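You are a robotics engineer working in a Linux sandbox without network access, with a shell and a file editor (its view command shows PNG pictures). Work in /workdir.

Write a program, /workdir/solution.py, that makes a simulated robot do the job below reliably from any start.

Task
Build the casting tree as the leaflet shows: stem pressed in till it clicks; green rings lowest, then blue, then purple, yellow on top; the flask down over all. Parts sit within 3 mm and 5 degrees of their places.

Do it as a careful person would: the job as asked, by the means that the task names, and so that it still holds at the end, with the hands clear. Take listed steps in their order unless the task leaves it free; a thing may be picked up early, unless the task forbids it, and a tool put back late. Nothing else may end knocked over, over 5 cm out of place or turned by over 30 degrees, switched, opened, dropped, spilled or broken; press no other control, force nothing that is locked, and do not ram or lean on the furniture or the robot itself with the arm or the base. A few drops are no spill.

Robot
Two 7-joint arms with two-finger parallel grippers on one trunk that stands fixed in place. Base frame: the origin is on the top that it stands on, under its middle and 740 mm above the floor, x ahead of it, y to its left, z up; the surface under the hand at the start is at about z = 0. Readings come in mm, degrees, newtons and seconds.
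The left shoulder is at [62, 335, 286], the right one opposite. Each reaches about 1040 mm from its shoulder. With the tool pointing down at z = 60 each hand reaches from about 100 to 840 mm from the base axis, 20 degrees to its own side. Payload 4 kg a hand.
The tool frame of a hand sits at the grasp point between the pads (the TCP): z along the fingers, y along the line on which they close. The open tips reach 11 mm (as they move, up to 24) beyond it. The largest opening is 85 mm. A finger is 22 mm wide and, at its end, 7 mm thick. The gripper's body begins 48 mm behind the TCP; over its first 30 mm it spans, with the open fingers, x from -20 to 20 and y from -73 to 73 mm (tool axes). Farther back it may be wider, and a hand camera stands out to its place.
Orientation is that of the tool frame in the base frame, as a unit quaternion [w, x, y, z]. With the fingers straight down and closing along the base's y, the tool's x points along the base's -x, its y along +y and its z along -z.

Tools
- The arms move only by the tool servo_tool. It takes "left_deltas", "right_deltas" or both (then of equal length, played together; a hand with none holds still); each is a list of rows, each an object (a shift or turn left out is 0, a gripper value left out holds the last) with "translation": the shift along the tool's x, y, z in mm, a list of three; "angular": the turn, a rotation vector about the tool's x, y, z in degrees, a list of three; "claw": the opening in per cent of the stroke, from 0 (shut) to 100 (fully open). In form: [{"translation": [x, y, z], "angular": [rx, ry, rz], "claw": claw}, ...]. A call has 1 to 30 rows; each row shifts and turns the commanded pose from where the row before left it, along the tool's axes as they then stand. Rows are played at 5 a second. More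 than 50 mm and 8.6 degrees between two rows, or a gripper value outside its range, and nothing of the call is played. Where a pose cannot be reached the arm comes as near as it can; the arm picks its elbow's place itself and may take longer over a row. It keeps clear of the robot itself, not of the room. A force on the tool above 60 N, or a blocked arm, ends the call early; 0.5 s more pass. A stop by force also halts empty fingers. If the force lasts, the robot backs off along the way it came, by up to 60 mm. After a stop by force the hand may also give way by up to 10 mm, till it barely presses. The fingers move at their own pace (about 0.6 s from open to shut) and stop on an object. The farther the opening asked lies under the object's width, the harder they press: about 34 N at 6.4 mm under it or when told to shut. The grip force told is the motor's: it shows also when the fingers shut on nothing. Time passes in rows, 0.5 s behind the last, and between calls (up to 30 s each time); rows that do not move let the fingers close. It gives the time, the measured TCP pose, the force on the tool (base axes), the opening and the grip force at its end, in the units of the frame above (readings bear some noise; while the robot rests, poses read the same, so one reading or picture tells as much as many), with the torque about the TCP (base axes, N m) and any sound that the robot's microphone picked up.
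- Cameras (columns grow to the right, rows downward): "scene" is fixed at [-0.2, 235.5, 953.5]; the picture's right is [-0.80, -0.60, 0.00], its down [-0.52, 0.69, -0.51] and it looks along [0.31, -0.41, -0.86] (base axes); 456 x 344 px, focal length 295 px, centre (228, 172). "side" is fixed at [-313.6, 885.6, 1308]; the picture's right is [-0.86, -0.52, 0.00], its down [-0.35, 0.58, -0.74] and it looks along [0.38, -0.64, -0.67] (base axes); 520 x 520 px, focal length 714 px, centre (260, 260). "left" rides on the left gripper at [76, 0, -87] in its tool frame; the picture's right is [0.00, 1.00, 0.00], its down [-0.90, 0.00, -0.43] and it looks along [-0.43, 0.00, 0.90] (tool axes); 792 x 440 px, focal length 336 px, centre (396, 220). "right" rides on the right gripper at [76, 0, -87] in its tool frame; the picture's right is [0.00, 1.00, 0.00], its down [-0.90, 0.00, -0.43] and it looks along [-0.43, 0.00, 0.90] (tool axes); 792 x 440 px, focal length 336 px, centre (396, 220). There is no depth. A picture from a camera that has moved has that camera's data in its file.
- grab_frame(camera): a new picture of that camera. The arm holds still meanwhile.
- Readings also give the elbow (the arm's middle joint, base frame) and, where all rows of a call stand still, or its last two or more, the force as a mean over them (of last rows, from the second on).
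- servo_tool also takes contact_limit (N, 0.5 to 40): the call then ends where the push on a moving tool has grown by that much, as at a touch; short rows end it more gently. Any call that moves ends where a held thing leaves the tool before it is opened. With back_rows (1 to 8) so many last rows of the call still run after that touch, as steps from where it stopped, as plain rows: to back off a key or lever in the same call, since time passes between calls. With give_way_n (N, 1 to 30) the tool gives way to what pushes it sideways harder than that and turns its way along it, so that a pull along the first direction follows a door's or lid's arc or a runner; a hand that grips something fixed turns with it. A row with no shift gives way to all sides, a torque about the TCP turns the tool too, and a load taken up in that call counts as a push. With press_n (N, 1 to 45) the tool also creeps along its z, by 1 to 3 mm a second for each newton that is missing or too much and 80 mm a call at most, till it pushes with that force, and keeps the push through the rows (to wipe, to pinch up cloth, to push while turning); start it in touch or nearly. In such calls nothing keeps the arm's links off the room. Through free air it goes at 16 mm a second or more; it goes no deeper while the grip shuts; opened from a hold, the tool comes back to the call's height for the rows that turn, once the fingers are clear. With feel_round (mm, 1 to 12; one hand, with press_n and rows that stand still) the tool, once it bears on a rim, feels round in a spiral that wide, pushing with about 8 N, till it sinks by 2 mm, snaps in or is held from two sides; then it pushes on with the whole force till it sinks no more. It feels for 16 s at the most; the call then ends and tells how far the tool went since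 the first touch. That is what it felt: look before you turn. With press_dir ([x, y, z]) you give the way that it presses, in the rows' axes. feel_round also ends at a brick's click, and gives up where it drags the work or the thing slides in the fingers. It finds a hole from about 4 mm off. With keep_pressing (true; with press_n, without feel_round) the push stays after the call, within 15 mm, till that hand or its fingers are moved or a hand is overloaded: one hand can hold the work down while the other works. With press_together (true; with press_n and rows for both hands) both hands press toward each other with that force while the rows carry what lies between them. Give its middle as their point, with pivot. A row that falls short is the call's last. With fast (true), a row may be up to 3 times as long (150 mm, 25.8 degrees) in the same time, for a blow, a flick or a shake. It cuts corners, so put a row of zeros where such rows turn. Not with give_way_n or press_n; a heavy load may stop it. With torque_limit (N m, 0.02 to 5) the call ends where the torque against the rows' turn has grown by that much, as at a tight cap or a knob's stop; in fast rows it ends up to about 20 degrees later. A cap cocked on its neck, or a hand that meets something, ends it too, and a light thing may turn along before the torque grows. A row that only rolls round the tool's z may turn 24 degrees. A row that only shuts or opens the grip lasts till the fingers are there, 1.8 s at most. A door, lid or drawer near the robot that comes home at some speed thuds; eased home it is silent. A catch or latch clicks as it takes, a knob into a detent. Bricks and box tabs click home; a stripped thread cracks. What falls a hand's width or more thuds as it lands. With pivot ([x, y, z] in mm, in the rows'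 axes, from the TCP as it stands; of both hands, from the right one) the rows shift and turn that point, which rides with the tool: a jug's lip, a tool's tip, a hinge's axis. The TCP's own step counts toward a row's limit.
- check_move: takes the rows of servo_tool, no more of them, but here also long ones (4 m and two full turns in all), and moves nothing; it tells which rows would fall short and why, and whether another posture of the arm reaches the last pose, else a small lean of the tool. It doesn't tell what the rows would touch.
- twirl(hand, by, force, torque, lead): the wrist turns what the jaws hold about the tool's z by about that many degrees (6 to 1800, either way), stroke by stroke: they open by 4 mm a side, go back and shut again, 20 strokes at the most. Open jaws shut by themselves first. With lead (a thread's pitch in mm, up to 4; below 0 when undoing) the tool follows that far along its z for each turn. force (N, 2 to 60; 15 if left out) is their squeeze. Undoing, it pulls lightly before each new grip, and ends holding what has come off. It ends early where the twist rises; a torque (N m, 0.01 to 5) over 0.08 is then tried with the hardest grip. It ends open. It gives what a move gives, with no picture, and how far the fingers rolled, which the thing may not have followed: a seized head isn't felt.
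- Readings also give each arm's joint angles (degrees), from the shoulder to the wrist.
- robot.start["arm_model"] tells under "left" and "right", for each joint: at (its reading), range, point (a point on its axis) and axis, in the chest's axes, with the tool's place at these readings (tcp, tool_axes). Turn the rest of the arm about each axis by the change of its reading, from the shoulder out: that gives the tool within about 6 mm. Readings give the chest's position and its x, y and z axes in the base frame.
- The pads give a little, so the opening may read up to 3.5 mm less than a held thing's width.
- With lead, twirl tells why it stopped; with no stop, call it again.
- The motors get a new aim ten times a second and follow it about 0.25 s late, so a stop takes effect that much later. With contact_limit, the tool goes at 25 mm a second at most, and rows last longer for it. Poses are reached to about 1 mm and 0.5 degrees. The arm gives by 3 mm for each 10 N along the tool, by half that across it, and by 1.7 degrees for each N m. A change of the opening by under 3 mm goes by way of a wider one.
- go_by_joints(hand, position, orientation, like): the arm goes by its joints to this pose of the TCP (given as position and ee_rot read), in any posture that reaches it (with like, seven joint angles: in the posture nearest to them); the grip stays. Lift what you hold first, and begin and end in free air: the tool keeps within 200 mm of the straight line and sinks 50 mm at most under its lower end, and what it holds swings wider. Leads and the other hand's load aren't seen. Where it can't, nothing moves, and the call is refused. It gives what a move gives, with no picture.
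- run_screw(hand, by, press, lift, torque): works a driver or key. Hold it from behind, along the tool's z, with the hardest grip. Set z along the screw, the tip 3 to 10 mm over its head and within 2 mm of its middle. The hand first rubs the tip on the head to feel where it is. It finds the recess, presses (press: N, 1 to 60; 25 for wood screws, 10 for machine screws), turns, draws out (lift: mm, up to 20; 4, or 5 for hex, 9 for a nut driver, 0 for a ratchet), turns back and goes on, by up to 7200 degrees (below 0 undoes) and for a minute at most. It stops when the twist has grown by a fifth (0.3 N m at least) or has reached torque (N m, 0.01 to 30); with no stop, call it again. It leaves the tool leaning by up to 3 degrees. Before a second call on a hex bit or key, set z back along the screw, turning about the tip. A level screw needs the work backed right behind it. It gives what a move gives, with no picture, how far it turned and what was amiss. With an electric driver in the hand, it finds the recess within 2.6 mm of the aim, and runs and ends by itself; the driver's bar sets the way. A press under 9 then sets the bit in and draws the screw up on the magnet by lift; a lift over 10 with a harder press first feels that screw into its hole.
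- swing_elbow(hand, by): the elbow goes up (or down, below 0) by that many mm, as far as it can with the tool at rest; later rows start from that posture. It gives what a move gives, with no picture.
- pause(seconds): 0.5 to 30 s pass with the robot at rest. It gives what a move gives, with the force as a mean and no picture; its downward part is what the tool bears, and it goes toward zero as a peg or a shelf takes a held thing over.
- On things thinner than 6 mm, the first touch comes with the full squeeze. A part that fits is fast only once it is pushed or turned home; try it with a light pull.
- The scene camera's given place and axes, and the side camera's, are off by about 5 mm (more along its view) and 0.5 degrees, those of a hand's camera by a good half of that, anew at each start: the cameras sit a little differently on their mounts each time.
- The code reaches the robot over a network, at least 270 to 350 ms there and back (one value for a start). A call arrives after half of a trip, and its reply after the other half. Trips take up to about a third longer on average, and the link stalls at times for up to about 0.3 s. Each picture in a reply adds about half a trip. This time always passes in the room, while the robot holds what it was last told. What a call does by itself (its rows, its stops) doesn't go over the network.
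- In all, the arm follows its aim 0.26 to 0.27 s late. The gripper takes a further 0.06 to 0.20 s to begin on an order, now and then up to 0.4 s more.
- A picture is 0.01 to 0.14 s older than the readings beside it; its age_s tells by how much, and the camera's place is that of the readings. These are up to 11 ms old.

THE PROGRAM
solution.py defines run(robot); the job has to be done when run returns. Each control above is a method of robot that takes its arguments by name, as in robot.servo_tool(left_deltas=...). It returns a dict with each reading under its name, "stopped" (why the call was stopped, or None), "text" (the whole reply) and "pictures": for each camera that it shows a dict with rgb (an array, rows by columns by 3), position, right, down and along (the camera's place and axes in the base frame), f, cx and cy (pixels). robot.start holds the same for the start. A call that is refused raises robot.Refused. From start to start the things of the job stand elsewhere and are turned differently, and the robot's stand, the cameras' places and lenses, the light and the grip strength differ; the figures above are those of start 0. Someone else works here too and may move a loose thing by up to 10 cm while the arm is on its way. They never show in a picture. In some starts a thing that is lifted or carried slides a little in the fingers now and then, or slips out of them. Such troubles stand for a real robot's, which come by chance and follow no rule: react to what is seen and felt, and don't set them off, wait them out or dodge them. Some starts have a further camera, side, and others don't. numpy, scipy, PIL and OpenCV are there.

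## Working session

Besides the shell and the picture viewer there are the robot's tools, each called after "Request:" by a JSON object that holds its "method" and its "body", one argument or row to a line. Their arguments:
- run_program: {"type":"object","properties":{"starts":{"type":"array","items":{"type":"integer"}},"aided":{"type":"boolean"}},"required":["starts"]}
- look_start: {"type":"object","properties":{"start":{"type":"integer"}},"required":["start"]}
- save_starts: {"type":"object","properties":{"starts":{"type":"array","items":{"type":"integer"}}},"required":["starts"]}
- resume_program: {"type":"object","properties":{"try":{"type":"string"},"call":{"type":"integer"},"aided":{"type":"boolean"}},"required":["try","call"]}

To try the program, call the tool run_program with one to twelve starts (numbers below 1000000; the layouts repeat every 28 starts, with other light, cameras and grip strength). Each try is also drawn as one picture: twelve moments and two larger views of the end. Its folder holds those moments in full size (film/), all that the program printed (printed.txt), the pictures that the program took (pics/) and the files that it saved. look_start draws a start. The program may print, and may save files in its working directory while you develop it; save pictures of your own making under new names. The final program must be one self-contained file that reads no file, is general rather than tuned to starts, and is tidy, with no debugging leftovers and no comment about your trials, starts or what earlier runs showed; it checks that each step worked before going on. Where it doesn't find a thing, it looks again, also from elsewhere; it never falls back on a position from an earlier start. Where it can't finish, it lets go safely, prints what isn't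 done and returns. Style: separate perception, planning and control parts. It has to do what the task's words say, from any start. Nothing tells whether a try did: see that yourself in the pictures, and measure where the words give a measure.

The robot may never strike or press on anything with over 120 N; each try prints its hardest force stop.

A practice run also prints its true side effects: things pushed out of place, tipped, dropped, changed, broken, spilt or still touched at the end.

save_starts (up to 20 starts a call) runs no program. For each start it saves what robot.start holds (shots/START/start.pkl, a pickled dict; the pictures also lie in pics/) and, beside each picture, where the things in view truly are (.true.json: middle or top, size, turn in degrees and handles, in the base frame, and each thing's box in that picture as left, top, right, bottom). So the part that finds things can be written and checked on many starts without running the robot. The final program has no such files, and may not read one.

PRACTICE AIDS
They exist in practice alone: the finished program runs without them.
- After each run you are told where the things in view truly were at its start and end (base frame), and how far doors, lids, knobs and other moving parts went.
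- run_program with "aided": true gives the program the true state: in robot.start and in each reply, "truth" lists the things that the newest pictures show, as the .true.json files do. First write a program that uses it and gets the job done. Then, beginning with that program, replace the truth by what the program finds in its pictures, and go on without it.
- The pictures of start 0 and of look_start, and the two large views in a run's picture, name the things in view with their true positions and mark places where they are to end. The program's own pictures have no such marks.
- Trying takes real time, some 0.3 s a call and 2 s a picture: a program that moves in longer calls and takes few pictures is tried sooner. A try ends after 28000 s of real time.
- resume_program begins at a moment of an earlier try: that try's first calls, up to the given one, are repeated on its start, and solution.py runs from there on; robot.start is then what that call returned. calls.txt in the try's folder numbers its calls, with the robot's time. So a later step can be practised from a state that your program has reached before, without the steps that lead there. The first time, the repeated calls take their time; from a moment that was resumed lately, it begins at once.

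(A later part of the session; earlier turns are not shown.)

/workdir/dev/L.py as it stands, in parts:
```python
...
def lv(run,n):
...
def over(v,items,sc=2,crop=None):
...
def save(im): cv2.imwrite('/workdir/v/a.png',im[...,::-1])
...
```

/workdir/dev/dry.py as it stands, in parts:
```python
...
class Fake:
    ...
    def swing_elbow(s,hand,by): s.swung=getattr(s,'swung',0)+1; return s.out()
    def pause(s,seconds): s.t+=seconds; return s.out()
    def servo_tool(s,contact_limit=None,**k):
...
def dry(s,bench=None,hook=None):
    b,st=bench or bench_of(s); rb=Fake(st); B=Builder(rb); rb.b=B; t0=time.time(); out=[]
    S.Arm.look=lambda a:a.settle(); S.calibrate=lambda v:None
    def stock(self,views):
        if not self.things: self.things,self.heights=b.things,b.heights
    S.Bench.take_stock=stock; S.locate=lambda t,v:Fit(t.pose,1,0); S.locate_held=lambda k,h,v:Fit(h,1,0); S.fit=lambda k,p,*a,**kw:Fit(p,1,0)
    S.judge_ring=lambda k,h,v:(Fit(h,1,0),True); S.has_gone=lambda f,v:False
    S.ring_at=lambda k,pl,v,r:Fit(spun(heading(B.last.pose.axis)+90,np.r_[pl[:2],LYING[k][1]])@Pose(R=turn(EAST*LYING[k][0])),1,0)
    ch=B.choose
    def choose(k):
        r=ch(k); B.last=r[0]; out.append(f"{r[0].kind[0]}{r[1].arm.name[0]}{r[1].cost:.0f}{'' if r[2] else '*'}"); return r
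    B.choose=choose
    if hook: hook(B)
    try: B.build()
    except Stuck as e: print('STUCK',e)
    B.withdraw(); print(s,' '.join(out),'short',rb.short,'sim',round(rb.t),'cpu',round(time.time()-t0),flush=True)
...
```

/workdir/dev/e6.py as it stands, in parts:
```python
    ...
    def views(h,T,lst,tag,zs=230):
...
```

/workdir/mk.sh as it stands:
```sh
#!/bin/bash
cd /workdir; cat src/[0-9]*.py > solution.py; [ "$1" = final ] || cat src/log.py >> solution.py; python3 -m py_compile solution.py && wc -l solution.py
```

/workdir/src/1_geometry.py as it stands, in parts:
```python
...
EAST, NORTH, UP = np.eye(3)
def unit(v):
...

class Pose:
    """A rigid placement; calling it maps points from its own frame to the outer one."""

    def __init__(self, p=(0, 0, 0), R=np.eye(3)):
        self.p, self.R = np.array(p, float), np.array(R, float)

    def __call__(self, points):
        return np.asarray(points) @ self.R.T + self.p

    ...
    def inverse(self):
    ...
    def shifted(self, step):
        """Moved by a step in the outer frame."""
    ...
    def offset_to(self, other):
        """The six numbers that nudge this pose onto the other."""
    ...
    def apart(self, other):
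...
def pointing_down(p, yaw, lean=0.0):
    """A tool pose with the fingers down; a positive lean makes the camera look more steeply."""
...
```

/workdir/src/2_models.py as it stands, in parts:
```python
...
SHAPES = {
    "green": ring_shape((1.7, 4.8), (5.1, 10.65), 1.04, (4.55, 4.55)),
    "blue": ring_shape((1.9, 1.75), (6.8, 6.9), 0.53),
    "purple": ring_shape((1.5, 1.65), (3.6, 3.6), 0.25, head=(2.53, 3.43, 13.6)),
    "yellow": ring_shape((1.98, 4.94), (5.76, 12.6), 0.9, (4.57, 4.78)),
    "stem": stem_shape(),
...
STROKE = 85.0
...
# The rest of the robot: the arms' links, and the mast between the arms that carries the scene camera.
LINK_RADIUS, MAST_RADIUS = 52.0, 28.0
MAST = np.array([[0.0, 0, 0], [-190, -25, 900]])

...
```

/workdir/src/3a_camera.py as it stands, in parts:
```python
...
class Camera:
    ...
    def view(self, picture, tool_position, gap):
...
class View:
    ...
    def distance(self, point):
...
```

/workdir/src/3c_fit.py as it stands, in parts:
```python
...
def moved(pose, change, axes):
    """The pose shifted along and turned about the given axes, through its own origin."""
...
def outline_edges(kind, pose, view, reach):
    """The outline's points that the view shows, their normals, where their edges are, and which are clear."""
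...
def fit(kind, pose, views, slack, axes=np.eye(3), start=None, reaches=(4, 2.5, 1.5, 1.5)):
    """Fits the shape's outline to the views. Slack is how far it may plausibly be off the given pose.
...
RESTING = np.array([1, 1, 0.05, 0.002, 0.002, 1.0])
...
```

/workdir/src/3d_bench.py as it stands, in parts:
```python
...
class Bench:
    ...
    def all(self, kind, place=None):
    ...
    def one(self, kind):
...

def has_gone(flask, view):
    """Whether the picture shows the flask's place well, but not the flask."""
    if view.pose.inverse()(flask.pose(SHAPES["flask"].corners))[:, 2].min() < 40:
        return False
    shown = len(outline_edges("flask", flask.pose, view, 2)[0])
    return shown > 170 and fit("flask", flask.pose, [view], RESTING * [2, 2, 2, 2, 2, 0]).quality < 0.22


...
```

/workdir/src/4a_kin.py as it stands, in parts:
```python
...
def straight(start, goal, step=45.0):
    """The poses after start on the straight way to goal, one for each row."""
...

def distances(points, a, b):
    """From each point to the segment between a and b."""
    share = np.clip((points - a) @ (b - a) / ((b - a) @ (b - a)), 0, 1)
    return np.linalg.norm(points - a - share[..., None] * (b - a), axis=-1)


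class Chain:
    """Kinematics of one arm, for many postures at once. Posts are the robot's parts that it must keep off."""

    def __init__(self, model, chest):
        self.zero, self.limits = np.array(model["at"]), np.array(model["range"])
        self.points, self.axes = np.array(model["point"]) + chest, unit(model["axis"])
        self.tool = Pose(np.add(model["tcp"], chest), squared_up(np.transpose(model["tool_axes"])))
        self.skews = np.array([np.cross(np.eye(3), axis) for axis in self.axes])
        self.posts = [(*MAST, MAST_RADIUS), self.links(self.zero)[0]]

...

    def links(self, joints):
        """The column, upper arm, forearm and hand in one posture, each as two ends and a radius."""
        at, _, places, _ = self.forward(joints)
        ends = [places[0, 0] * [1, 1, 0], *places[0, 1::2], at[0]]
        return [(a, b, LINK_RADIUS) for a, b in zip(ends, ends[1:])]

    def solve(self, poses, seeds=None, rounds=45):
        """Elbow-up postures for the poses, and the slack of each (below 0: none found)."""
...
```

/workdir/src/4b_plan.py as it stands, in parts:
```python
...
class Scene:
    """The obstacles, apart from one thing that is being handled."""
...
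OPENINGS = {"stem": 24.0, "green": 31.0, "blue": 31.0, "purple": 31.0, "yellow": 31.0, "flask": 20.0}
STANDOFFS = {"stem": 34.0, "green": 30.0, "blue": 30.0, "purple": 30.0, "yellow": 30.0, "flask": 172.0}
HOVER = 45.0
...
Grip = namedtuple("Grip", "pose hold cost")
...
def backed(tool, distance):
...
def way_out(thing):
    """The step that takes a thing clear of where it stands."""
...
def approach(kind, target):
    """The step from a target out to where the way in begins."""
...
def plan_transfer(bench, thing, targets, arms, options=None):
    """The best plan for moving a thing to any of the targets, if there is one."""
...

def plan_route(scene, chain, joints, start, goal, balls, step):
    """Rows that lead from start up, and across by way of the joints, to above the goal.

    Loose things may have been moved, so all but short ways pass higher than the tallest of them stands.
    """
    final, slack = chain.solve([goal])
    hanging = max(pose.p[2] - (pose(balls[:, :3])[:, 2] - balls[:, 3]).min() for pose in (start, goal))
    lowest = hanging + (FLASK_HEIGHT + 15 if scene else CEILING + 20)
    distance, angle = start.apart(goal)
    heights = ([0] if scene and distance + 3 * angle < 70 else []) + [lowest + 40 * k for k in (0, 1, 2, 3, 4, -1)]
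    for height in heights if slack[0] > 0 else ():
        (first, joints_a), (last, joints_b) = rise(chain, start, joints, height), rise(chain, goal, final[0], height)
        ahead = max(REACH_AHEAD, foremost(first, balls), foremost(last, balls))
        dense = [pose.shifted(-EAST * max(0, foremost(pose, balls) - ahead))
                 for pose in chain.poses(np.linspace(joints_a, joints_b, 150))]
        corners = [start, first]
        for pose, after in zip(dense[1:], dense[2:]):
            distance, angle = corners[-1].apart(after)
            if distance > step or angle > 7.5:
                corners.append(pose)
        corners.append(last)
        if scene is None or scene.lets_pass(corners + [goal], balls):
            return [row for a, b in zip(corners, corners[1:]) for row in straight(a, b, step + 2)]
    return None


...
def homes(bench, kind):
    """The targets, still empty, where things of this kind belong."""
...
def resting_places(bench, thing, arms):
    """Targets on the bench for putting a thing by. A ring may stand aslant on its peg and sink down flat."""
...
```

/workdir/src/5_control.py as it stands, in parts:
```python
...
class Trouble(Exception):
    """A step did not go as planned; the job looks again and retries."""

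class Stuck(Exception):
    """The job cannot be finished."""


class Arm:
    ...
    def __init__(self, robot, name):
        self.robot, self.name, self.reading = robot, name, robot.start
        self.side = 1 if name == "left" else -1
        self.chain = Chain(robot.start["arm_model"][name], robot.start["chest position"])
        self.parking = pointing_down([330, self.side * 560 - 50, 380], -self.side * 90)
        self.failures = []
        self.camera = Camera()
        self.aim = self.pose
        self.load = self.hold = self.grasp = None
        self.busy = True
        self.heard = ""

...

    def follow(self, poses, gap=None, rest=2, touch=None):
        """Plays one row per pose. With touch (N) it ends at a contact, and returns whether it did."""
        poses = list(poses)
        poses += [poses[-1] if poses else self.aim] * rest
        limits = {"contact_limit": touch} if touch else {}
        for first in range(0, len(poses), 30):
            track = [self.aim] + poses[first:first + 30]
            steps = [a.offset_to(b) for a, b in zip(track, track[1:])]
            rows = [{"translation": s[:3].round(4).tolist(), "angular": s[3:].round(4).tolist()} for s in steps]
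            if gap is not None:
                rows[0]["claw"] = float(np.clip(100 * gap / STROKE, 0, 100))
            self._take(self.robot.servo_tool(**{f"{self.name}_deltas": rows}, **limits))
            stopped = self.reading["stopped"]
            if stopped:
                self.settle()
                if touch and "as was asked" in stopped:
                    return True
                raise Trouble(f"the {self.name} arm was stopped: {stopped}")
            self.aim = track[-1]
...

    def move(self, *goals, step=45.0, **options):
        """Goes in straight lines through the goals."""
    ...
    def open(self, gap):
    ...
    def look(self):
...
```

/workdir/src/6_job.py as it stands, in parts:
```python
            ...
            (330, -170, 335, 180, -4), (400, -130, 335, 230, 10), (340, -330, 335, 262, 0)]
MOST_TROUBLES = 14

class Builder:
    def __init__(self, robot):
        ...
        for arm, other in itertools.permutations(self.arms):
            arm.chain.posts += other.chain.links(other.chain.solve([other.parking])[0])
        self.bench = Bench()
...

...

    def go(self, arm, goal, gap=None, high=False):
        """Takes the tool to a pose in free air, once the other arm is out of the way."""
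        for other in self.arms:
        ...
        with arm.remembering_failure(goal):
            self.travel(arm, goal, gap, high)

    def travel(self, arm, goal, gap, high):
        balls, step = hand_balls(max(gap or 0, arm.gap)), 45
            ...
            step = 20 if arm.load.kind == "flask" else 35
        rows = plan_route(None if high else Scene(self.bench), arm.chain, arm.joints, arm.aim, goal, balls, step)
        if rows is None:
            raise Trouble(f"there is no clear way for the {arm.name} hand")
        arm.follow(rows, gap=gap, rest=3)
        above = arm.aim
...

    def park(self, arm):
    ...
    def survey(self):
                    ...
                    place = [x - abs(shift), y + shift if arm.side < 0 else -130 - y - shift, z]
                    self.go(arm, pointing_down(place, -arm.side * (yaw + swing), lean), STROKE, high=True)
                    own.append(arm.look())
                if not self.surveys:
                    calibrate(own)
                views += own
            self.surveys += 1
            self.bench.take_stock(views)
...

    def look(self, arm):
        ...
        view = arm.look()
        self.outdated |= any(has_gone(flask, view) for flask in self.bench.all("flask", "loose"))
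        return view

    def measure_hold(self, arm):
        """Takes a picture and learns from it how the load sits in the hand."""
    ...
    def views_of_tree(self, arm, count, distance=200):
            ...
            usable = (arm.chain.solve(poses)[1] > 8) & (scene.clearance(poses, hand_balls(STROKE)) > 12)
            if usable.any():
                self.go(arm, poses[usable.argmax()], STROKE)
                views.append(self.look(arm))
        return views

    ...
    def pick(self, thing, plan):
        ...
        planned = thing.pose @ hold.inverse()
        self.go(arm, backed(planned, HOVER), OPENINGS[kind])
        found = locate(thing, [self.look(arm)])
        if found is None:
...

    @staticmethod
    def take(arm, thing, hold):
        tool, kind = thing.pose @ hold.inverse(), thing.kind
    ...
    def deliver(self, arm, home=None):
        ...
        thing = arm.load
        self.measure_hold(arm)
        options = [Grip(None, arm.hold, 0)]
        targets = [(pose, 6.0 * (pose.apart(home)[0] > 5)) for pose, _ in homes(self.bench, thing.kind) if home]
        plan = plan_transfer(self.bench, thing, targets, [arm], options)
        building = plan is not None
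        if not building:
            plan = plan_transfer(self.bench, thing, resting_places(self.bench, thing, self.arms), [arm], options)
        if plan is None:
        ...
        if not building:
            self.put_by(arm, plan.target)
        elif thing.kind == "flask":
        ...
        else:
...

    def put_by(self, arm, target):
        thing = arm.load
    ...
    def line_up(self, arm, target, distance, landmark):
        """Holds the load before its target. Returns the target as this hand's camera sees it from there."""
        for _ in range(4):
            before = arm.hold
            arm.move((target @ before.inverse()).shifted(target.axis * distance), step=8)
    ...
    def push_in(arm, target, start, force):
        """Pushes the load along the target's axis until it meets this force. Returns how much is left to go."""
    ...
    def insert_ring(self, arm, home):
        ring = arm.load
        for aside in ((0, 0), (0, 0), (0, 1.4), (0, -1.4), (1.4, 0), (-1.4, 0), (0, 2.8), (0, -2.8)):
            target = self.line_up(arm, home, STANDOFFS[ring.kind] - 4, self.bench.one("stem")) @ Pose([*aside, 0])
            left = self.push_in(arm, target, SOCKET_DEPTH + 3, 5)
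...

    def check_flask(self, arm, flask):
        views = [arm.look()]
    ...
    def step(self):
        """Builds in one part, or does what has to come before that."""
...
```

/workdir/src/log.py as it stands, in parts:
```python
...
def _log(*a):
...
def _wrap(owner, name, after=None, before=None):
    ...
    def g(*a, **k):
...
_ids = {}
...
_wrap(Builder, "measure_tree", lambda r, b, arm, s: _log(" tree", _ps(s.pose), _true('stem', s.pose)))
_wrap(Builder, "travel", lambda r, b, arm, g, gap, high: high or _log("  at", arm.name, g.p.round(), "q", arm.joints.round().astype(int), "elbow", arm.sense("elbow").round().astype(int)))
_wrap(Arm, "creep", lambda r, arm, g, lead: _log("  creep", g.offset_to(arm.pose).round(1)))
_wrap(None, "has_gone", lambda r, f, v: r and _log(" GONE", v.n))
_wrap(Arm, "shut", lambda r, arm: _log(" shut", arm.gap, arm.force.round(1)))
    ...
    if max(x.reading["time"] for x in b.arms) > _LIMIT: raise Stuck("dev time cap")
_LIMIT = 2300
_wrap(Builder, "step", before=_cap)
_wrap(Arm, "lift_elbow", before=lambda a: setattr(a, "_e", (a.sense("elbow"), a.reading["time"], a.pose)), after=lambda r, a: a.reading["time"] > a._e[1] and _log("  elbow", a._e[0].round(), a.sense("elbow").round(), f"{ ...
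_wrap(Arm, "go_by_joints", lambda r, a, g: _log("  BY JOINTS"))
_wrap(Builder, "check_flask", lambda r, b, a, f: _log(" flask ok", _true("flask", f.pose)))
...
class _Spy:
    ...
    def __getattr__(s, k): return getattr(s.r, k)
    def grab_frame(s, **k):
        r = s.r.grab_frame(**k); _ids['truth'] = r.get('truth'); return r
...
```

```bash
cd /workdir; export OMP_NUM_THREADS=1 OPENBLAS_NUM_THREADS=1; python3 - <<'E'
def sub(p,a,b):
    s=open(p).read(); assert s.count(a)==1,(p,a,s.count(a)); open(p,'w').write(s.replace(a,b))
J='src/6_job.py'
sub(J,'''            else:
                self.measure_hold(arm)
                if self.push_in(arm, home, 16, 8) < 2.5:
                    self.let_go(arm, home, "built")
                    return self.check_flask(arm, flask)
''','''            else:
                if self.seat_flask(arm, home):
                    self.let_go(arm, home, "built")
                    return self.check_flask(arm, flask)
''')
sub(J,'''    def check_flask(self''','''    def seat_flask(self, arm, home):
        """Feels the flask into the base. Its edge slides down the lip under the hand, but catches across from it."""
        near = unit((arm.pose.p - home.p) * [1, 1, 0])
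        for toward, aside in ((2, 0), (2, 1.3), (2, -1.3), (3, 0), (1, 0)):
            self.measure_hold(arm)
            left = self.push_in(arm, home.shifted(toward * near + aside * np.cross(UP, near)), 16, 8)
            if left < 3:
                return True
            arm.move(arm.aim.shifted(UP * max(4, 22 - left)), step=4)
        return False

    def check_flask(self''')
# routes
sub(J,'''    def go(self, arm, goal, gap=None, high=False):
        """Takes the tool to a pose in free air, once the other arm is out of the way."""''','''    def go(self, arm, goal, gap=None, high=False, onward=()):
        """Takes the tool to a pose in free air, from which it can go onward, once the other arm is out of the way."""''')
sub(J,'''            self.travel(arm, goal, gap, high)

    def travel(self, arm, goal, gap, high):''','''            self.travel(arm, goal, gap, high, onward)

    def travel(self, arm, goal, gap, high, onward=()):''')
sub(J,'''        rows = plan_route(None if high else Scene(self.bench), arm.chain, arm.joints, arm.aim, goal, balls, step)
        if rows is None:
            raise Trouble(f"there is no clear way for the {arm.name} hand")
''','''        routes = plan_routes(None if high else Scene(self.bench), arm.chain, arm.joints, arm.aim, goal, balls, step)
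        rows = next((rows for rows in routes if arm.reaches(rows, goal, *onward)), None)
        if rows is None:
            raise NoWay(f"there is no clear way for the {arm.name} hand")
''')
sub(J,'''                    self.go(arm, pointing_down(place, -arm.side * (yaw + swing), lean), STROKE, high=True)
                    own.append(arm.look())
''','''                    try:
                        self.go(arm, pointing_down(place, -arm.side * (yaw + swing), lean), STROKE, high=True)
                    except NoWay:
                        self.park(arm)
                    own.append(arm.look())
''')
sub(J,'''            if usable.any():
                self.go(arm, poses[usable.argmax()], STROKE)
                views.append(self.look(arm))
''','''            for pose in itertools.islice(itertools.compress(poses, usable), 3):
                with contextlib.suppress(NoWay):
                    self.go(arm, pose, STROKE)
                    views.append(self.look(arm))
                    break
''')
sub(J,'''        self.go(arm, backed(planned, HOVER), OPENINGS[kind])
''','''        try:
            self.go(arm, backed(planned, HOVER), OPENINGS[kind], onward=[planned, planned.shifted(way_out(thing))])
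        except NoWay:
            return False
''')
a=open(J).read(); i=a.index('        self.measure_hold(arm)\n        options = [Grip'); j=a.index('        if not building:\n            self.put_by')
a=a[:i]+'''        self.measure_hold(arm)
        target, building = self.carry(arm, home)
'''+a[j:].replace('arm, plan.target)','arm, target)',4)
open(J,'w').write(a)
sub(J,'''    @staticmethod
    def let_go(''','''    def carry(self, arm, home):
        """Takes the load to before a target. Returns that, and whether it is a home rather than a resting place."""
        thing, options = arm.load, [Grip(None, arm.hold, 0)]
        for building in (True, False) if home else (False,):
            if building:
                targets = [(pose, 6.0 * (pose.apart(home)[0] > 5)) for pose, _ in homes(self.bench, thing.kind)]
            else:
                targets = resting_places(self.bench, thing, self.arms)
            for _ in range(3):
                plan = plan_transfer(self.bench, thing, targets, [arm], options)
                if plan is None:
                    break
                tool = plan.target @ arm.hold.inverse()
                with contextlib.suppress(NoWay):
                    self.go(arm, tool.shifted(approach(thing.kind, plan.target)), onward=[tool, backed(tool, HOVER)])
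                    return plan.target, building
        raise Trouble(f"there is no place for the {thing.kind} part as it is held")

    @staticmethod
    def let_go(''')
sub(J,"        for _ in range(4):\n            thing, plan, building","        for _ in range(7):\n            thing, plan, building")
sub(J,"arm.chain.posts += other.chain.links(other.chain.solve([other.parking])[0])","arm.chain.posts += other.chain.links(other.chain.solve([other.parking])[0], LINK_RADIUS + 14)")
C='src/5_control.py'
sub(C,'''class Stuck(''','''class NoWay(Trouble):
    """A hand cannot get to a pose; nothing has been moved."""


class Stuck(''')
sub(C,'''    def follow(self''','''    def _rows(self, poses):
        steps = [a.offset_to(b) for a, b in zip([self.aim] + poses, poses)]
        return [{"translation": step[:3].round(4).tolist(), "angular": step[3:].round(4).tolist()} for step in steps]

    def reaches(self, route, *onward):
        """Whether the robot itself finds that the arm gets along the route, and on through further poses."""
        poses = route[::-(len(route) // 22 + 1)][::-1]
        for pose in onward:
            poses += straight(poses[-1] if poses else self.aim, pose, 120)[-2:]
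        return not poses or "fall short" not in self.robot.check_move(**{self.deltas: self._rows(poses)})["text"]

    def follow(self''')
sub(C,'''            track = [self.aim] + poses[first:first + 30]
            steps = [a.offset_to(b) for a, b in zip(track, track[1:])]
            rows = [{"translation": s[:3].round(4).tolist(), "angular": s[3:].round(4).tolist()} for s in steps]
''','''            track = poses[first:first + 30]
            rows = self._rows(track)
''')
sub(C,'''servo_tool(**{f"{self.name}_deltas": rows}, **limits)''','''servo_tool(**{self.deltas: rows}, **limits)''')
sub(C,'''        self.side = 1 if''','''        self.deltas = f"{name}_deltas"
        self.side = 1 if''')
P='src/4b_plan.py'
sub(P,'''def plan_route(scene, chain, joints, start, goal, balls, step):
    """Rows that lead from start up, and across by way of the joints, to above the goal.''','''def plan_routes(scene, chain, joints, start, goal, balls, step):
    """Yields lists of rows that lead from start up, and across by way of the joints, to above the goal.''')
sub(P,'''            return [row for a, b in zip(corners, corners[1:]) for row in straight(a, b, step + 2)]
    return None
''','''            yield [row for a, b in zip(corners, corners[1:]) for row in straight(a, b, step + 2)]
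''')
K='src/4a_kin.py'
sub(K,"def links(self, joints):","def links(self, joints, radius=LINK_RADIUS):")
sub(K,"return [(a, b, LINK_RADIUS) for","return [(a, b, radius) for")
sub(K,"self.posts = [(*MAST, MAST_RADIUS), self.links(self.zero)[0]]","self.posts = [*MAST, self.links(self.zero)[0]]")
M='src/2_models.py'
sub(M,'''LINK_RADIUS, MAST_RADIUS = 52.0, 28.0
MAST = np.array([[0.0, 0, 0], [-190, -25, 900]])''','''LINK_RADIUS = 52.0
MAST = [(np.zeros(3), np.array([-190.0, -25, 900]), 28.0), (np.zeros(3), UP * 90, 48.0)]''')
sub('src/log.py','lambda r, b, arm, g, gap, high: high or','lambda r, b, arm, g, gap, high, *o: high or')
sub('src/log.py','_wrap(Arm, "go_by_joints"','_wrap(Arm, "reaches", lambda r, a, rows, g, *o: r or _log("  UNREACHED", a.name, a.aim.p.round(), g.p.round(), _ids["chk"][:230]))\n_wrap(Arm, "go_by_joints"')
sub('src/log.py','    def grab_frame(s','    def check_move(s, **k):\n        r = s.r.check_move(**k); _ids["chk"] = r["text"]; return r\n    def grab_frame(s')
sub('src/log.py','_LIMIT = 2300','_LIMIT = 3000')
sub('dev/dry.py','    def pause(s','    def check_move(s,**k):\n        (key,rows),=k.items(); assert 1<=len(rows)<=30; return dict(text="ok")\n    def pause(s')
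E
sed -n '/def deliver/,/def carry/p' src/6_job.py; grep -h GONE -A2 runs/018*/log.txt | cut -c1-150; grep -n -B12 "does not click" runs/018_start7/log.txt | cut -c1-170
```

```text
    def deliver(self, arm, home=None):
        """Builds in what the hand holds, best at this home. Without one, or where it cannot, it puts it by."""
        thing = arm.load
        self.measure_hold(arm)
        target, building = self.carry(arm, home)
        if not building:
            self.put_by(arm, target)
        elif thing.kind == "flask":
            self.lower_flask(arm, target)
        elif thing.kind == "stem":
            self.press_stem(arm, target)
        else:
            self.insert_ring(arm, target)

    def carry(self, arm, home):
[2010.3  2491]  GONE 124
[2010.3  2491]  locate 124 flask None
[2010.3  2491] TROUBLE the flask part is not where it was
--
[1332.0  1675]  GONE 72
[1332.0  1675]  held 72 q0.88 gap23.9 d [ 0.6  0.3 -0.9] [0.4 0.6 1. ] TRUE d[-0.3  1.2 -0.5] yaw2 tilt2 (mine 1.6)
[1332.0  1675]  lineup [ 0.   -0.39  0.54]
--
[1355.7  1719]  GONE 73
[1355.7  1719]  held 73 q0.90 gap23.9 d [ 0.6  0.3 -0.7] [0.3 0.6 0.9] TRUE d[-0.3  0.7 -1. ] yaw1 tilt1 (mine 0.5)
[1355.7  1720]  lineup [-0.03 -0.44  0.44]
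--
[1378.7  1768]  GONE 74
[1378.7  1768]  judge 74 yellow q0.74 True [ 0.   0.   0.1  0.6  0.8 -0.6] TRUE d[-0.1  0.4  0.5] yaw0 tilt0 (mine 1.0)
[1471.7  1871] STOCK missing [] [('base', [349.0, -50.0, -0.0]), ('flask', [433.0, -307.0, 152.0])]
21-[ 217.0   438]    reply touch None [300.7   0.6 177.6] [-0.9  0.2  0.6]
22-[ 219.8   445]  push left 14.5 off [ 0.8 -1.4 14.5 -0.   0.2 -0.1] F [-0.1  0.9  0.3]
23-[ 224.8   457]  held 17 q0.87 gap9.1 d [ 0.4  0.  -0.9] [0.3 0.3 0.1] TRUE d[-0.1  0.4  0.4] yaw90 tilt1 (mine 0.3)
24-[ 224.8   457]  lineup [-0.05  0.01 -0.01]
25-[ 234.0   467]   creep [-0.2  0.4  0.3  0.3  0.3 -0.3]
26-[ 236.5   470]    reply touch None [300.5   0.3 177.9] [0.2 0.2 0.1]
27-[ 239.3   474]  push left 14.9 off [ 0.6 -0.  14.9 -0.1 -0.1 -0.2] F [-1.3  0.   0.3]
28-[ 244.3   486]  held 18 q0.90 gap9.1 d [ 0.3  0.  -0.6] [0.4 0.3 0. ] TRUE d[-0.4 -0.2 -0. ] yaw90 tilt0 (mine 0.3)
29-[ 244.3   486]  lineup [ 0.08 -0.03 -0.01]
30-[ 255.1   500]   creep [ 0.1  0.1  0.3 -0.2  0.2 -0.1]
31-[ 257.7   504]    reply touch None [300.3   0.5 177.8] [ 0.2 -0.5 -0.2]
32-[ 260.4   509]  push left 14.6 off [ 0.8 -0.8 14.6 -0.   0.3  0.1] F [-0.3  1.2  0.5]
33:[ 262.7   513] TROUBLE the stem does not click in
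```

```bash
cd /workdir/runs; export OMP_NUM_THREADS=1 OPENBLAS_NUM_THREADS=1; sed -n 3,60p 018_start7/log.txt | cut -c1-170 | grep -v "  at \|reply touch"; for d in 018*; do echo $d $(grep -m1 -A40 "CHOOSE stem" $d/log.txt | sed '/ tree /q' | grep "push left" | sed 's/.*push left//; s/F \[.*//' | tr -s ' '| cut -c1-32) $(grep -m1 " tree " $d/log.txt | cut -c20-120); done; grep -l "GONE 72" 018*/log.txt
```

```text
[ 111.4   136] CAL [-1.69 -2.53 -2.45 -0.03 -0.06 -0.07] [168.52 134.72  99.52]
[ 111.4   303] STOCK missing [] [('base', [299.0, 0.0, -1.0]), ('stem', [387.0, -40.0, 109.0]), ('green', [226.0, 191.0, 35.0]), ('green', [235.0, 150.0, 35.0]), ('green'
[ 111.4   310] CHOOSE stem [387. -40. 109.] left cost 1.3 hold [ 0.   0.  17.5] ax[ 0. -0. -1.] yaw90.0 to [299.   0. 147.] True
[ 149.2   335]  locate 13 stem ('q0.96', [0.4, 0.4, 0.1], np.float64(0.7), 'TRUE d[ 0.2  0.1 -0.5] yaw176 tilt0 (mine 0.1)')
[ 159.9   343]   creep [ 0.8  0.9  1.3 -0.1  0.  -0.3]
[ 165.0   348]  shut 9.1 [-0.2  0.2 -0.2]
[ 168.7   356]  held 14 q0.99 gap9.1 d [ 0.1 -0.  -0.3] [ 0.2 -0.1  0. ] TRUE d[-0.4  0.4 -0.7] yaw176 tilt0 (mine 0.2)
[ 179.4   373]   elbow [273. 313. 649.] [192. 289. 685.] 3.5s [0. 0.]
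[ 187.3   388]  held 15 q0.88 gap9.1 d [ 0.4 -0.  -0.8] [ 0.2 -0.3  0.1] TRUE d[-0.4  0.3  0. ] yaw90 tilt0 (mine 0.1)
[ 187.3   388]  lineup [ 0.01 -0.14 -0.01]
[ 196.3   403]   creep [ 0.4 -0.8 -0.1 -0.1  0.1 -0. ]
[ 200.3   410]  push left 14.1 off [ 0.7 -0.1 14.1  0.1 -0.   0. ] F [-0.3 -0.   0.2]
[ 205.4   421]  held 16 q0.88 gap9.1 d [ 0.4 -0.  -0.8] [ 0.3 -0.2  0. ] TRUE d[-0.7 -0.2  0.6] yaw90 tilt0 (mine 0.1)
[ 205.4   421]  lineup [-0.12 -0.18  0.  ]
[ 214.6   435]   creep [ 0.3 -0.8  0.1 -0.   0.1 -0.1]
[ 219.8   445]  push left 14.5 off [ 0.8 -1.4 14.5 -0.   0.2 -0.1] F [-0.1  0.9  0.3]
[ 224.8   457]  held 17 q0.87 gap9.1 d [ 0.4  0.  -0.9] [0.3 0.3 0.1] TRUE d[-0.1  0.4  0.4] yaw90 tilt1 (mine 0.3)
[ 224.8   457]  lineup [-0.05  0.01 -0.01]
[ 234.0   467]   creep [-0.2  0.4  0.3  0.3  0.3 -0.3]
[ 239.3   474]  push left 14.9 off [ 0.6 -0.  14.9 -0.1 -0.1 -0.2] F [-1.3  0.   0.3]
[ 244.3   486]  held 18 q0.90 gap9.1 d [ 0.3  0.  -0.6] [0.4 0.3 0. ] TRUE d[-0.4 -0.2 -0. ] yaw90 tilt0 (mine 0.3)
[ 244.3   486]  lineup [ 0.08 -0.03 -0.01]
[ 255.1   500]   creep [ 0.1  0.1  0.3 -0.2  0.2 -0.1]
[ 260.4   509]  push left 14.6 off [ 0.8 -0.8 14.6 -0.   0.3  0.1] F [-0.3  1.2  0.5]
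[ 262.7   513] TROUBLE the stem does not click in
[ 265.4   520]  held 19 q0.91 gap9.1 d [ 0.3 -0.  -0.6] [0.2 0.7 0.1] TRUE d[ 0.5 -0.5 -0.1] yaw90 tilt0 (mine 0.0)
[ 281.1   547]  held 20 q0.97 gap9.1 d [ 0.   0.  -0.2] [0.3 0.9 0.1] TRUE d[ 0.5 -0.3 -0.7] yaw-180 tilt0 (mine 0.4)
[ 296.6   566]  locate 21 stem ('q0.97', [-0.8, -0.1, -0.1], np.float64(0.5), 'TRUE d[ 0.5  0.5 -0.2] yaw-180 tilt0 (mine 0.0)')
[ 385.6   704] STOCK missing [] [('base', [299.0, 0.0, -1.0]), ('stem', [144.0, -20.0, 109.0]), ('green', [226.0, 192.0, 35.0]), ('green', [217.0, 233.0, 35.0]), ('green'
[ 385.6   706] CHOOSE stem [144. -20. 109.] right cost 1.6 hold [ 0.   0.  17.5] ax[ 0. -0. -1.] yaw45.0 to [299.   0. 147.] True
[ 426.5   730]  locate 34 stem ('q0.97', [-0.4, -0.4, -0.0], np.float64(0.1), 'TRUE d[ 0.3  0.5 -0.6] yaw-180 tilt0 (mine 0.1)')
[ 437.1   737]   creep [ 0.1  0.3  0.1 -0.   0.1  0.1]
[ 443.8   742]  shut 9.6 [ 0.1 -0.2  0.2]
[ 447.4   750]  held 35 q0.91 gap9.6 d [-0.3 -0.1  0.1] [ 0.   0.  -0.7] TRUE d[ 0.2 -0.4 -0.6] yaw-179 tilt0 (mine 0.2)
[ 462.4   774]  held 36 q0.81 gap9.6 d [-0.6 -0.1  0.5] [-0.1  0.2 -1.2] TRUE d[ 0.7 -0.1 -1.5] yaw91 tilt1 (mine 0.4)
[ 462.4   774]  lineup [-0.19  0.02 -0.1 ]
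[ 471.2   785]   creep [ 0.  -0.7  0.  -0.3 -0.1  0.4]
[ 477.0   793]  push left -0.0 off [-0.4 -0.3 -0.   0.1 -0.2 -0. ] F [-0.3 -0.1 -2.8]
[ 511.4   826]  tree [298.9   0.  147. ] ax[ 0. -0.  1.] yaw90.0 TRUE d[-0.1  0.1 -0.5] yaw91 tilt0 (mine 0.0)
[ 511.4   835] CHOOSE green [235. 151.  35.] right cost 5.0 hold [ 0.  0. 19.] ax[-0.38 -0.   -0.93] yaw90.0 to [319. -20.  93.] True
[ 533.5   852]  locate 40 green ('q0.88', [-0.2, -0.1, -0.4], np.float64(0.7), 'TRUE d[ 0.4  0.5 -0.3] yaw-75 tilt0 (mine 0.2)')
[ 544.1   860]   creep [-0.5  1.3 -0.2 -0.1  0.1 -0.3]
[ 549.3   864]  shut 22.9 [ 0.1  0.2 -0.2]
018_start0 0.7 off [ 0.1 0. 0.7 0.2 -0.1 0 e [ 348.9 -150. 147.6] ax[ 0. -0. 1.] yaw89.8 TRUE d[-0.3 0. 0.1] yaw-90 tilt0 (mine 0.2)
018_start1 0.6 off [ 0.1 -0.1 0.6 -0. 0. 0 e [348.9 -50. 147.6] ax[ 0. -0. 1.] yaw-178.5 TRUE d[-0.1 0.1 0.1] yaw-88 tilt0 (mine 0.1)
018_start13 0.2 off [-0.4 -0.1 0.2 0.1 0.1 e [349. -50. 147.4] ax[ 0. -0. 1.] yaw-91.5 TRUE d[-0.1 0. -0.1] yaw-91 tilt0 (mine 0.1)
018_start14 12.9 off [ 0.7 -0.5 12.9 -0. 0. 0.3 off [-0.3 0.2 0.3 -0.4 -0.1 e [348.9 50. 147.5] ax[ 0. -0. 1.] yaw179.7 TRUE d[-0.1 0.1 -0. ] yaw0 tilt0 (mine 0.1)
018_start18 13.2 off [-0.2 -0.2 13.2 -0.1 - 0.7 off [-0.4 0.3 0.7 0. -0.2 0 e [249. -49.8 147.4] ax[0. 0. 1.] yaw90.2 TRUE d[-0.1 0.1 -0.1] yaw0 tilt0 (mine 0.1)
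018_start23 0.4 off [ 0.3 0. 0.4 -0.2 -0.2 e [299.1 0.2 147.6] ax[ 0. -0. 1.] yaw179.7 TRUE d[0. 0.3 0.1] yaw90 tilt0 (mine 0.0)
018_start3 13.4 off [ 0.1 0.1 13.4 0.2 0.1 13.8 off [-0.3 0. 13.8 -0.1 0. 0.1 off [-0.2 -0.1 0.1 0.2 -0.1 e [348.9 -49.8 147.8] ax[ 0. -0. 1.] yaw-179.9 TRUE d[-0.1 0.3 0.3] yaw0 tilt0 (mine 0.1)
018_start4 0.9 off [ 0.3 -0.3 0.9 0.1 0. 0 e [348.9 -50. 147. ] ax[0. 0. 1.] yaw90.5 TRUE d[-0.2 -0. -0.5] yaw91 tilt0 (mine 0.1)
018_start5 -0.1 off [ 0. -0.7 -0.1 -0.1 -0 e [349.2 -49.9 147.5] ax[0. 0. 1.] yaw-178.9 TRUE d[ 0.1 -0. -0. ] yaw-179 tilt0 (mine 0.2)
018_start6 0.1 off [-0.2 -0.3 0.1 -0.2 0.1 e [349. -49.8 147.4] ax[0. 0. 1.] yaw-179.9 TRUE d[-0.1 0.1 -0.1] yaw90 tilt0 (mine 0.1)
018_start7 14.1 off [ 0.7 -0.1 14.1 0.1 -0 14.5 off [ 0.8 -1.4 14.5 -0. 0. 14.9 off [ 0.6 -0. 14.9 -0.1 -0 14.6 off [ 0.8 -0.8 14.6 -0. 0. e [298.9 0. 147. ] ax[ 0. -0. 1.] yaw90.0 TRUE d[-0.1 0.1 -0.5] yaw91 tilt0 (mine 0.0)
018_start9 15.1 off [-0.1 -0.2 15.1 -0.2 - 2.3 off [-0.3 1.3 2.3 0.1 0.4 - e [299.1 -49.9 147.4] ax[-0. -0. 1.] yaw90.1 TRUE d[ 0.2 0.1 -0.1] yaw-90 tilt0 (mine 0.1)
018_start6/log.txt
```

```bash
cd /workdir; export OMP_NUM_THREADS=1 OPENBLAS_NUM_THREADS=1; python3 - <<'E'
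def sub(p,a,b):
    s=open(p).read(); assert s.count(a)==1,(p,a,s.count(a)); open(p,'w').write(s.replace(a,b))
J='src/6_job.py'
sub(J,'''        for _ in range(4):
            target = self.line_up(arm, home, STANDOFFS["stem"], self.bench.one("base"))
''','''        for aside in 0.6 * SEARCH:
            target = self.line_up(arm, home, STANDOFFS["stem"], self.bench.one("base")) @ Pose(aside)
''')
sub(J,'''        for aside in ((0, 0), (0, 0), (0, 1.4), (0, -1.4), (1.4, 0), (-1.4, 0), (0, 2.8), (0, -2.8)):
''','''        for aside in SEARCH:
''')
sub(J,"@ Pose([*aside, 0])","@ Pose(aside)")
sub(J,"MOST_TROUBLES = 14","SEARCH = 1.4 * np.array([0 * UP, 0 * UP, NORTH, -NORTH, EAST, -EAST, 0 * UP, 2 * NORTH, -2 * NORTH])\nMOST_TROUBLES = 14")
E
cd dev; cat > t44.py <<'E'
from L import *
ims=[]
for n in (72,74):
    v=lv('018_start6',n); f=[t for t in v.things if t.kind=='flask'][0]
    r=fit("flask", f.pose, [v], RESTING * [2, 2, 2, 2, 2, 0]); print(f.pose.p,len(outline_edges("flask", f.pose, v, 2)[0]),r.quality,v.distance(f.pose.p))
    ims.append(over(v,[('flask',f.pose,(0,255,0))],1))
save(np.hstack(ims))
E
python3 t44.py
```

```text
[ 433.41 -306.47  151.9 ] 383 0.14583333333333334 372.5566940970232
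[ 433.41 -306.47  151.9 ] 412 0.17233009708737865 419.56675583325523
```

View /workdir/v/a.png

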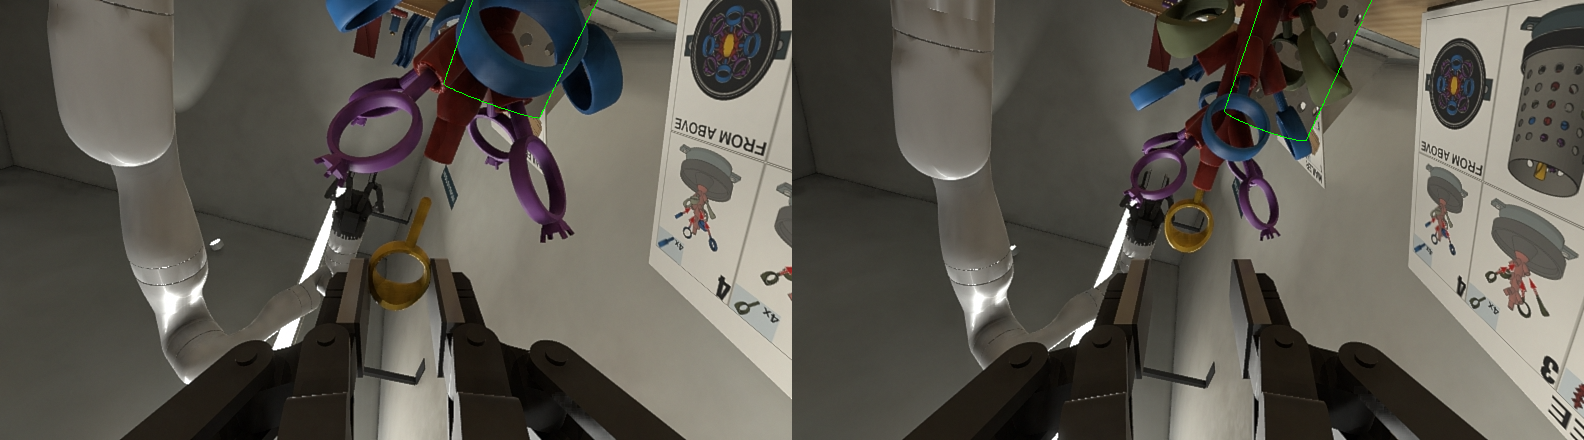

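```bash
cd /workdir; export OMP_NUM_THREADS=1 OPENBLAS_NUM_THREADS=1; python3 - <<'E'
def sub(p,a,b):
    s=open(p).read(); assert s.count(a)==1,(p,a,s.count(a)); open(p,'w').write(s.replace(a,b))
sub('src/3d_bench.py','''def has_gone(flask, view):
    """Whether the picture shows the flask's place well, but not the flask."""
    if view.pose.inverse()(flask.pose(SHAPES["flask"].corners))[:, 2].min() < 40:
        return False
''','''def has_gone(flask, view, base):
    """Whether the picture shows the flask's place well, and not behind the tree, but not the flask."""
    behind = distances(base.pose(UP * 120), view.pose.p, flask.pose(-UP * 50)) < 75
    if behind or view.pose.inverse()(flask.pose(SHAPES["flask"].corners))[:, 2].min() < 40:
        return False
''')
sub('src/6_job.py','''any(has_gone(flask, view) for flask in self.bench.all("flask", "loose"))''','''any(has_gone(flask, view, self.bench.one("base")) for flask in self.bench.all("flask", "loose"))''')
s=open('src/4a_kin.py').read(); a=s.index('def distances'); b=s.index('class Chain'); f=s[a:b]
open('src/4a_kin.py','w').write(s[:a]+s[b:])
sub('src/1_geometry.py','class Pose:',f+'class Pose:')
sub('src/log.py','lambda r, f, v: r and','lambda r, f, v, b: r and')
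sub('dev/dry.py','lambda f,v:False','lambda f,v,b:False')
E
./mk.sh; cd dev; (python3 dry.py 7 2 10 & python3 dry.py 11 12 25; wait)
```

```text
1904 solution.py
11 sl1 gl4 gr5 gr5 gr3 br4 br5 br5 br3 pr4 pr5 pl6 pl3 yl6 fl2 short 0 sim 1166 cpu 72
7 sl1 gl5 gl5 gr6 gr3 br4 br5 bl5 bl3 pr5 pl6 pl6 pl6 yr6 fr2 short 8 sim 1214 cpu 79
12 sl2 gl5 gl5 gl5 gr3 br4 br5 br4 bl3 pr5 pr6 pl6 pr5 yr6 fr2 short 0 sim 1198 cpu 87
2 sl2 gr5 gr5 gr5 gl4 bl4 bl4 bl5 br4 pr4 pr4 pr5 pr3 yr6 fr2 short 0 sim 1171 cpu 90
25 sl1 gl5 gl5 gl5 gr3 br5 br4 br4 br3 pl4 pl4 pl5 pr4 yr5 fr2 short 0 sim 1176 cpu 88
10 sr2 gr5 gr5 gl5 gl3 bl4 bl5 bl5 bl3 pr5 pr5 pl6 pl3 yr6 fr2 short 0 sim 1193 cpu 96
```

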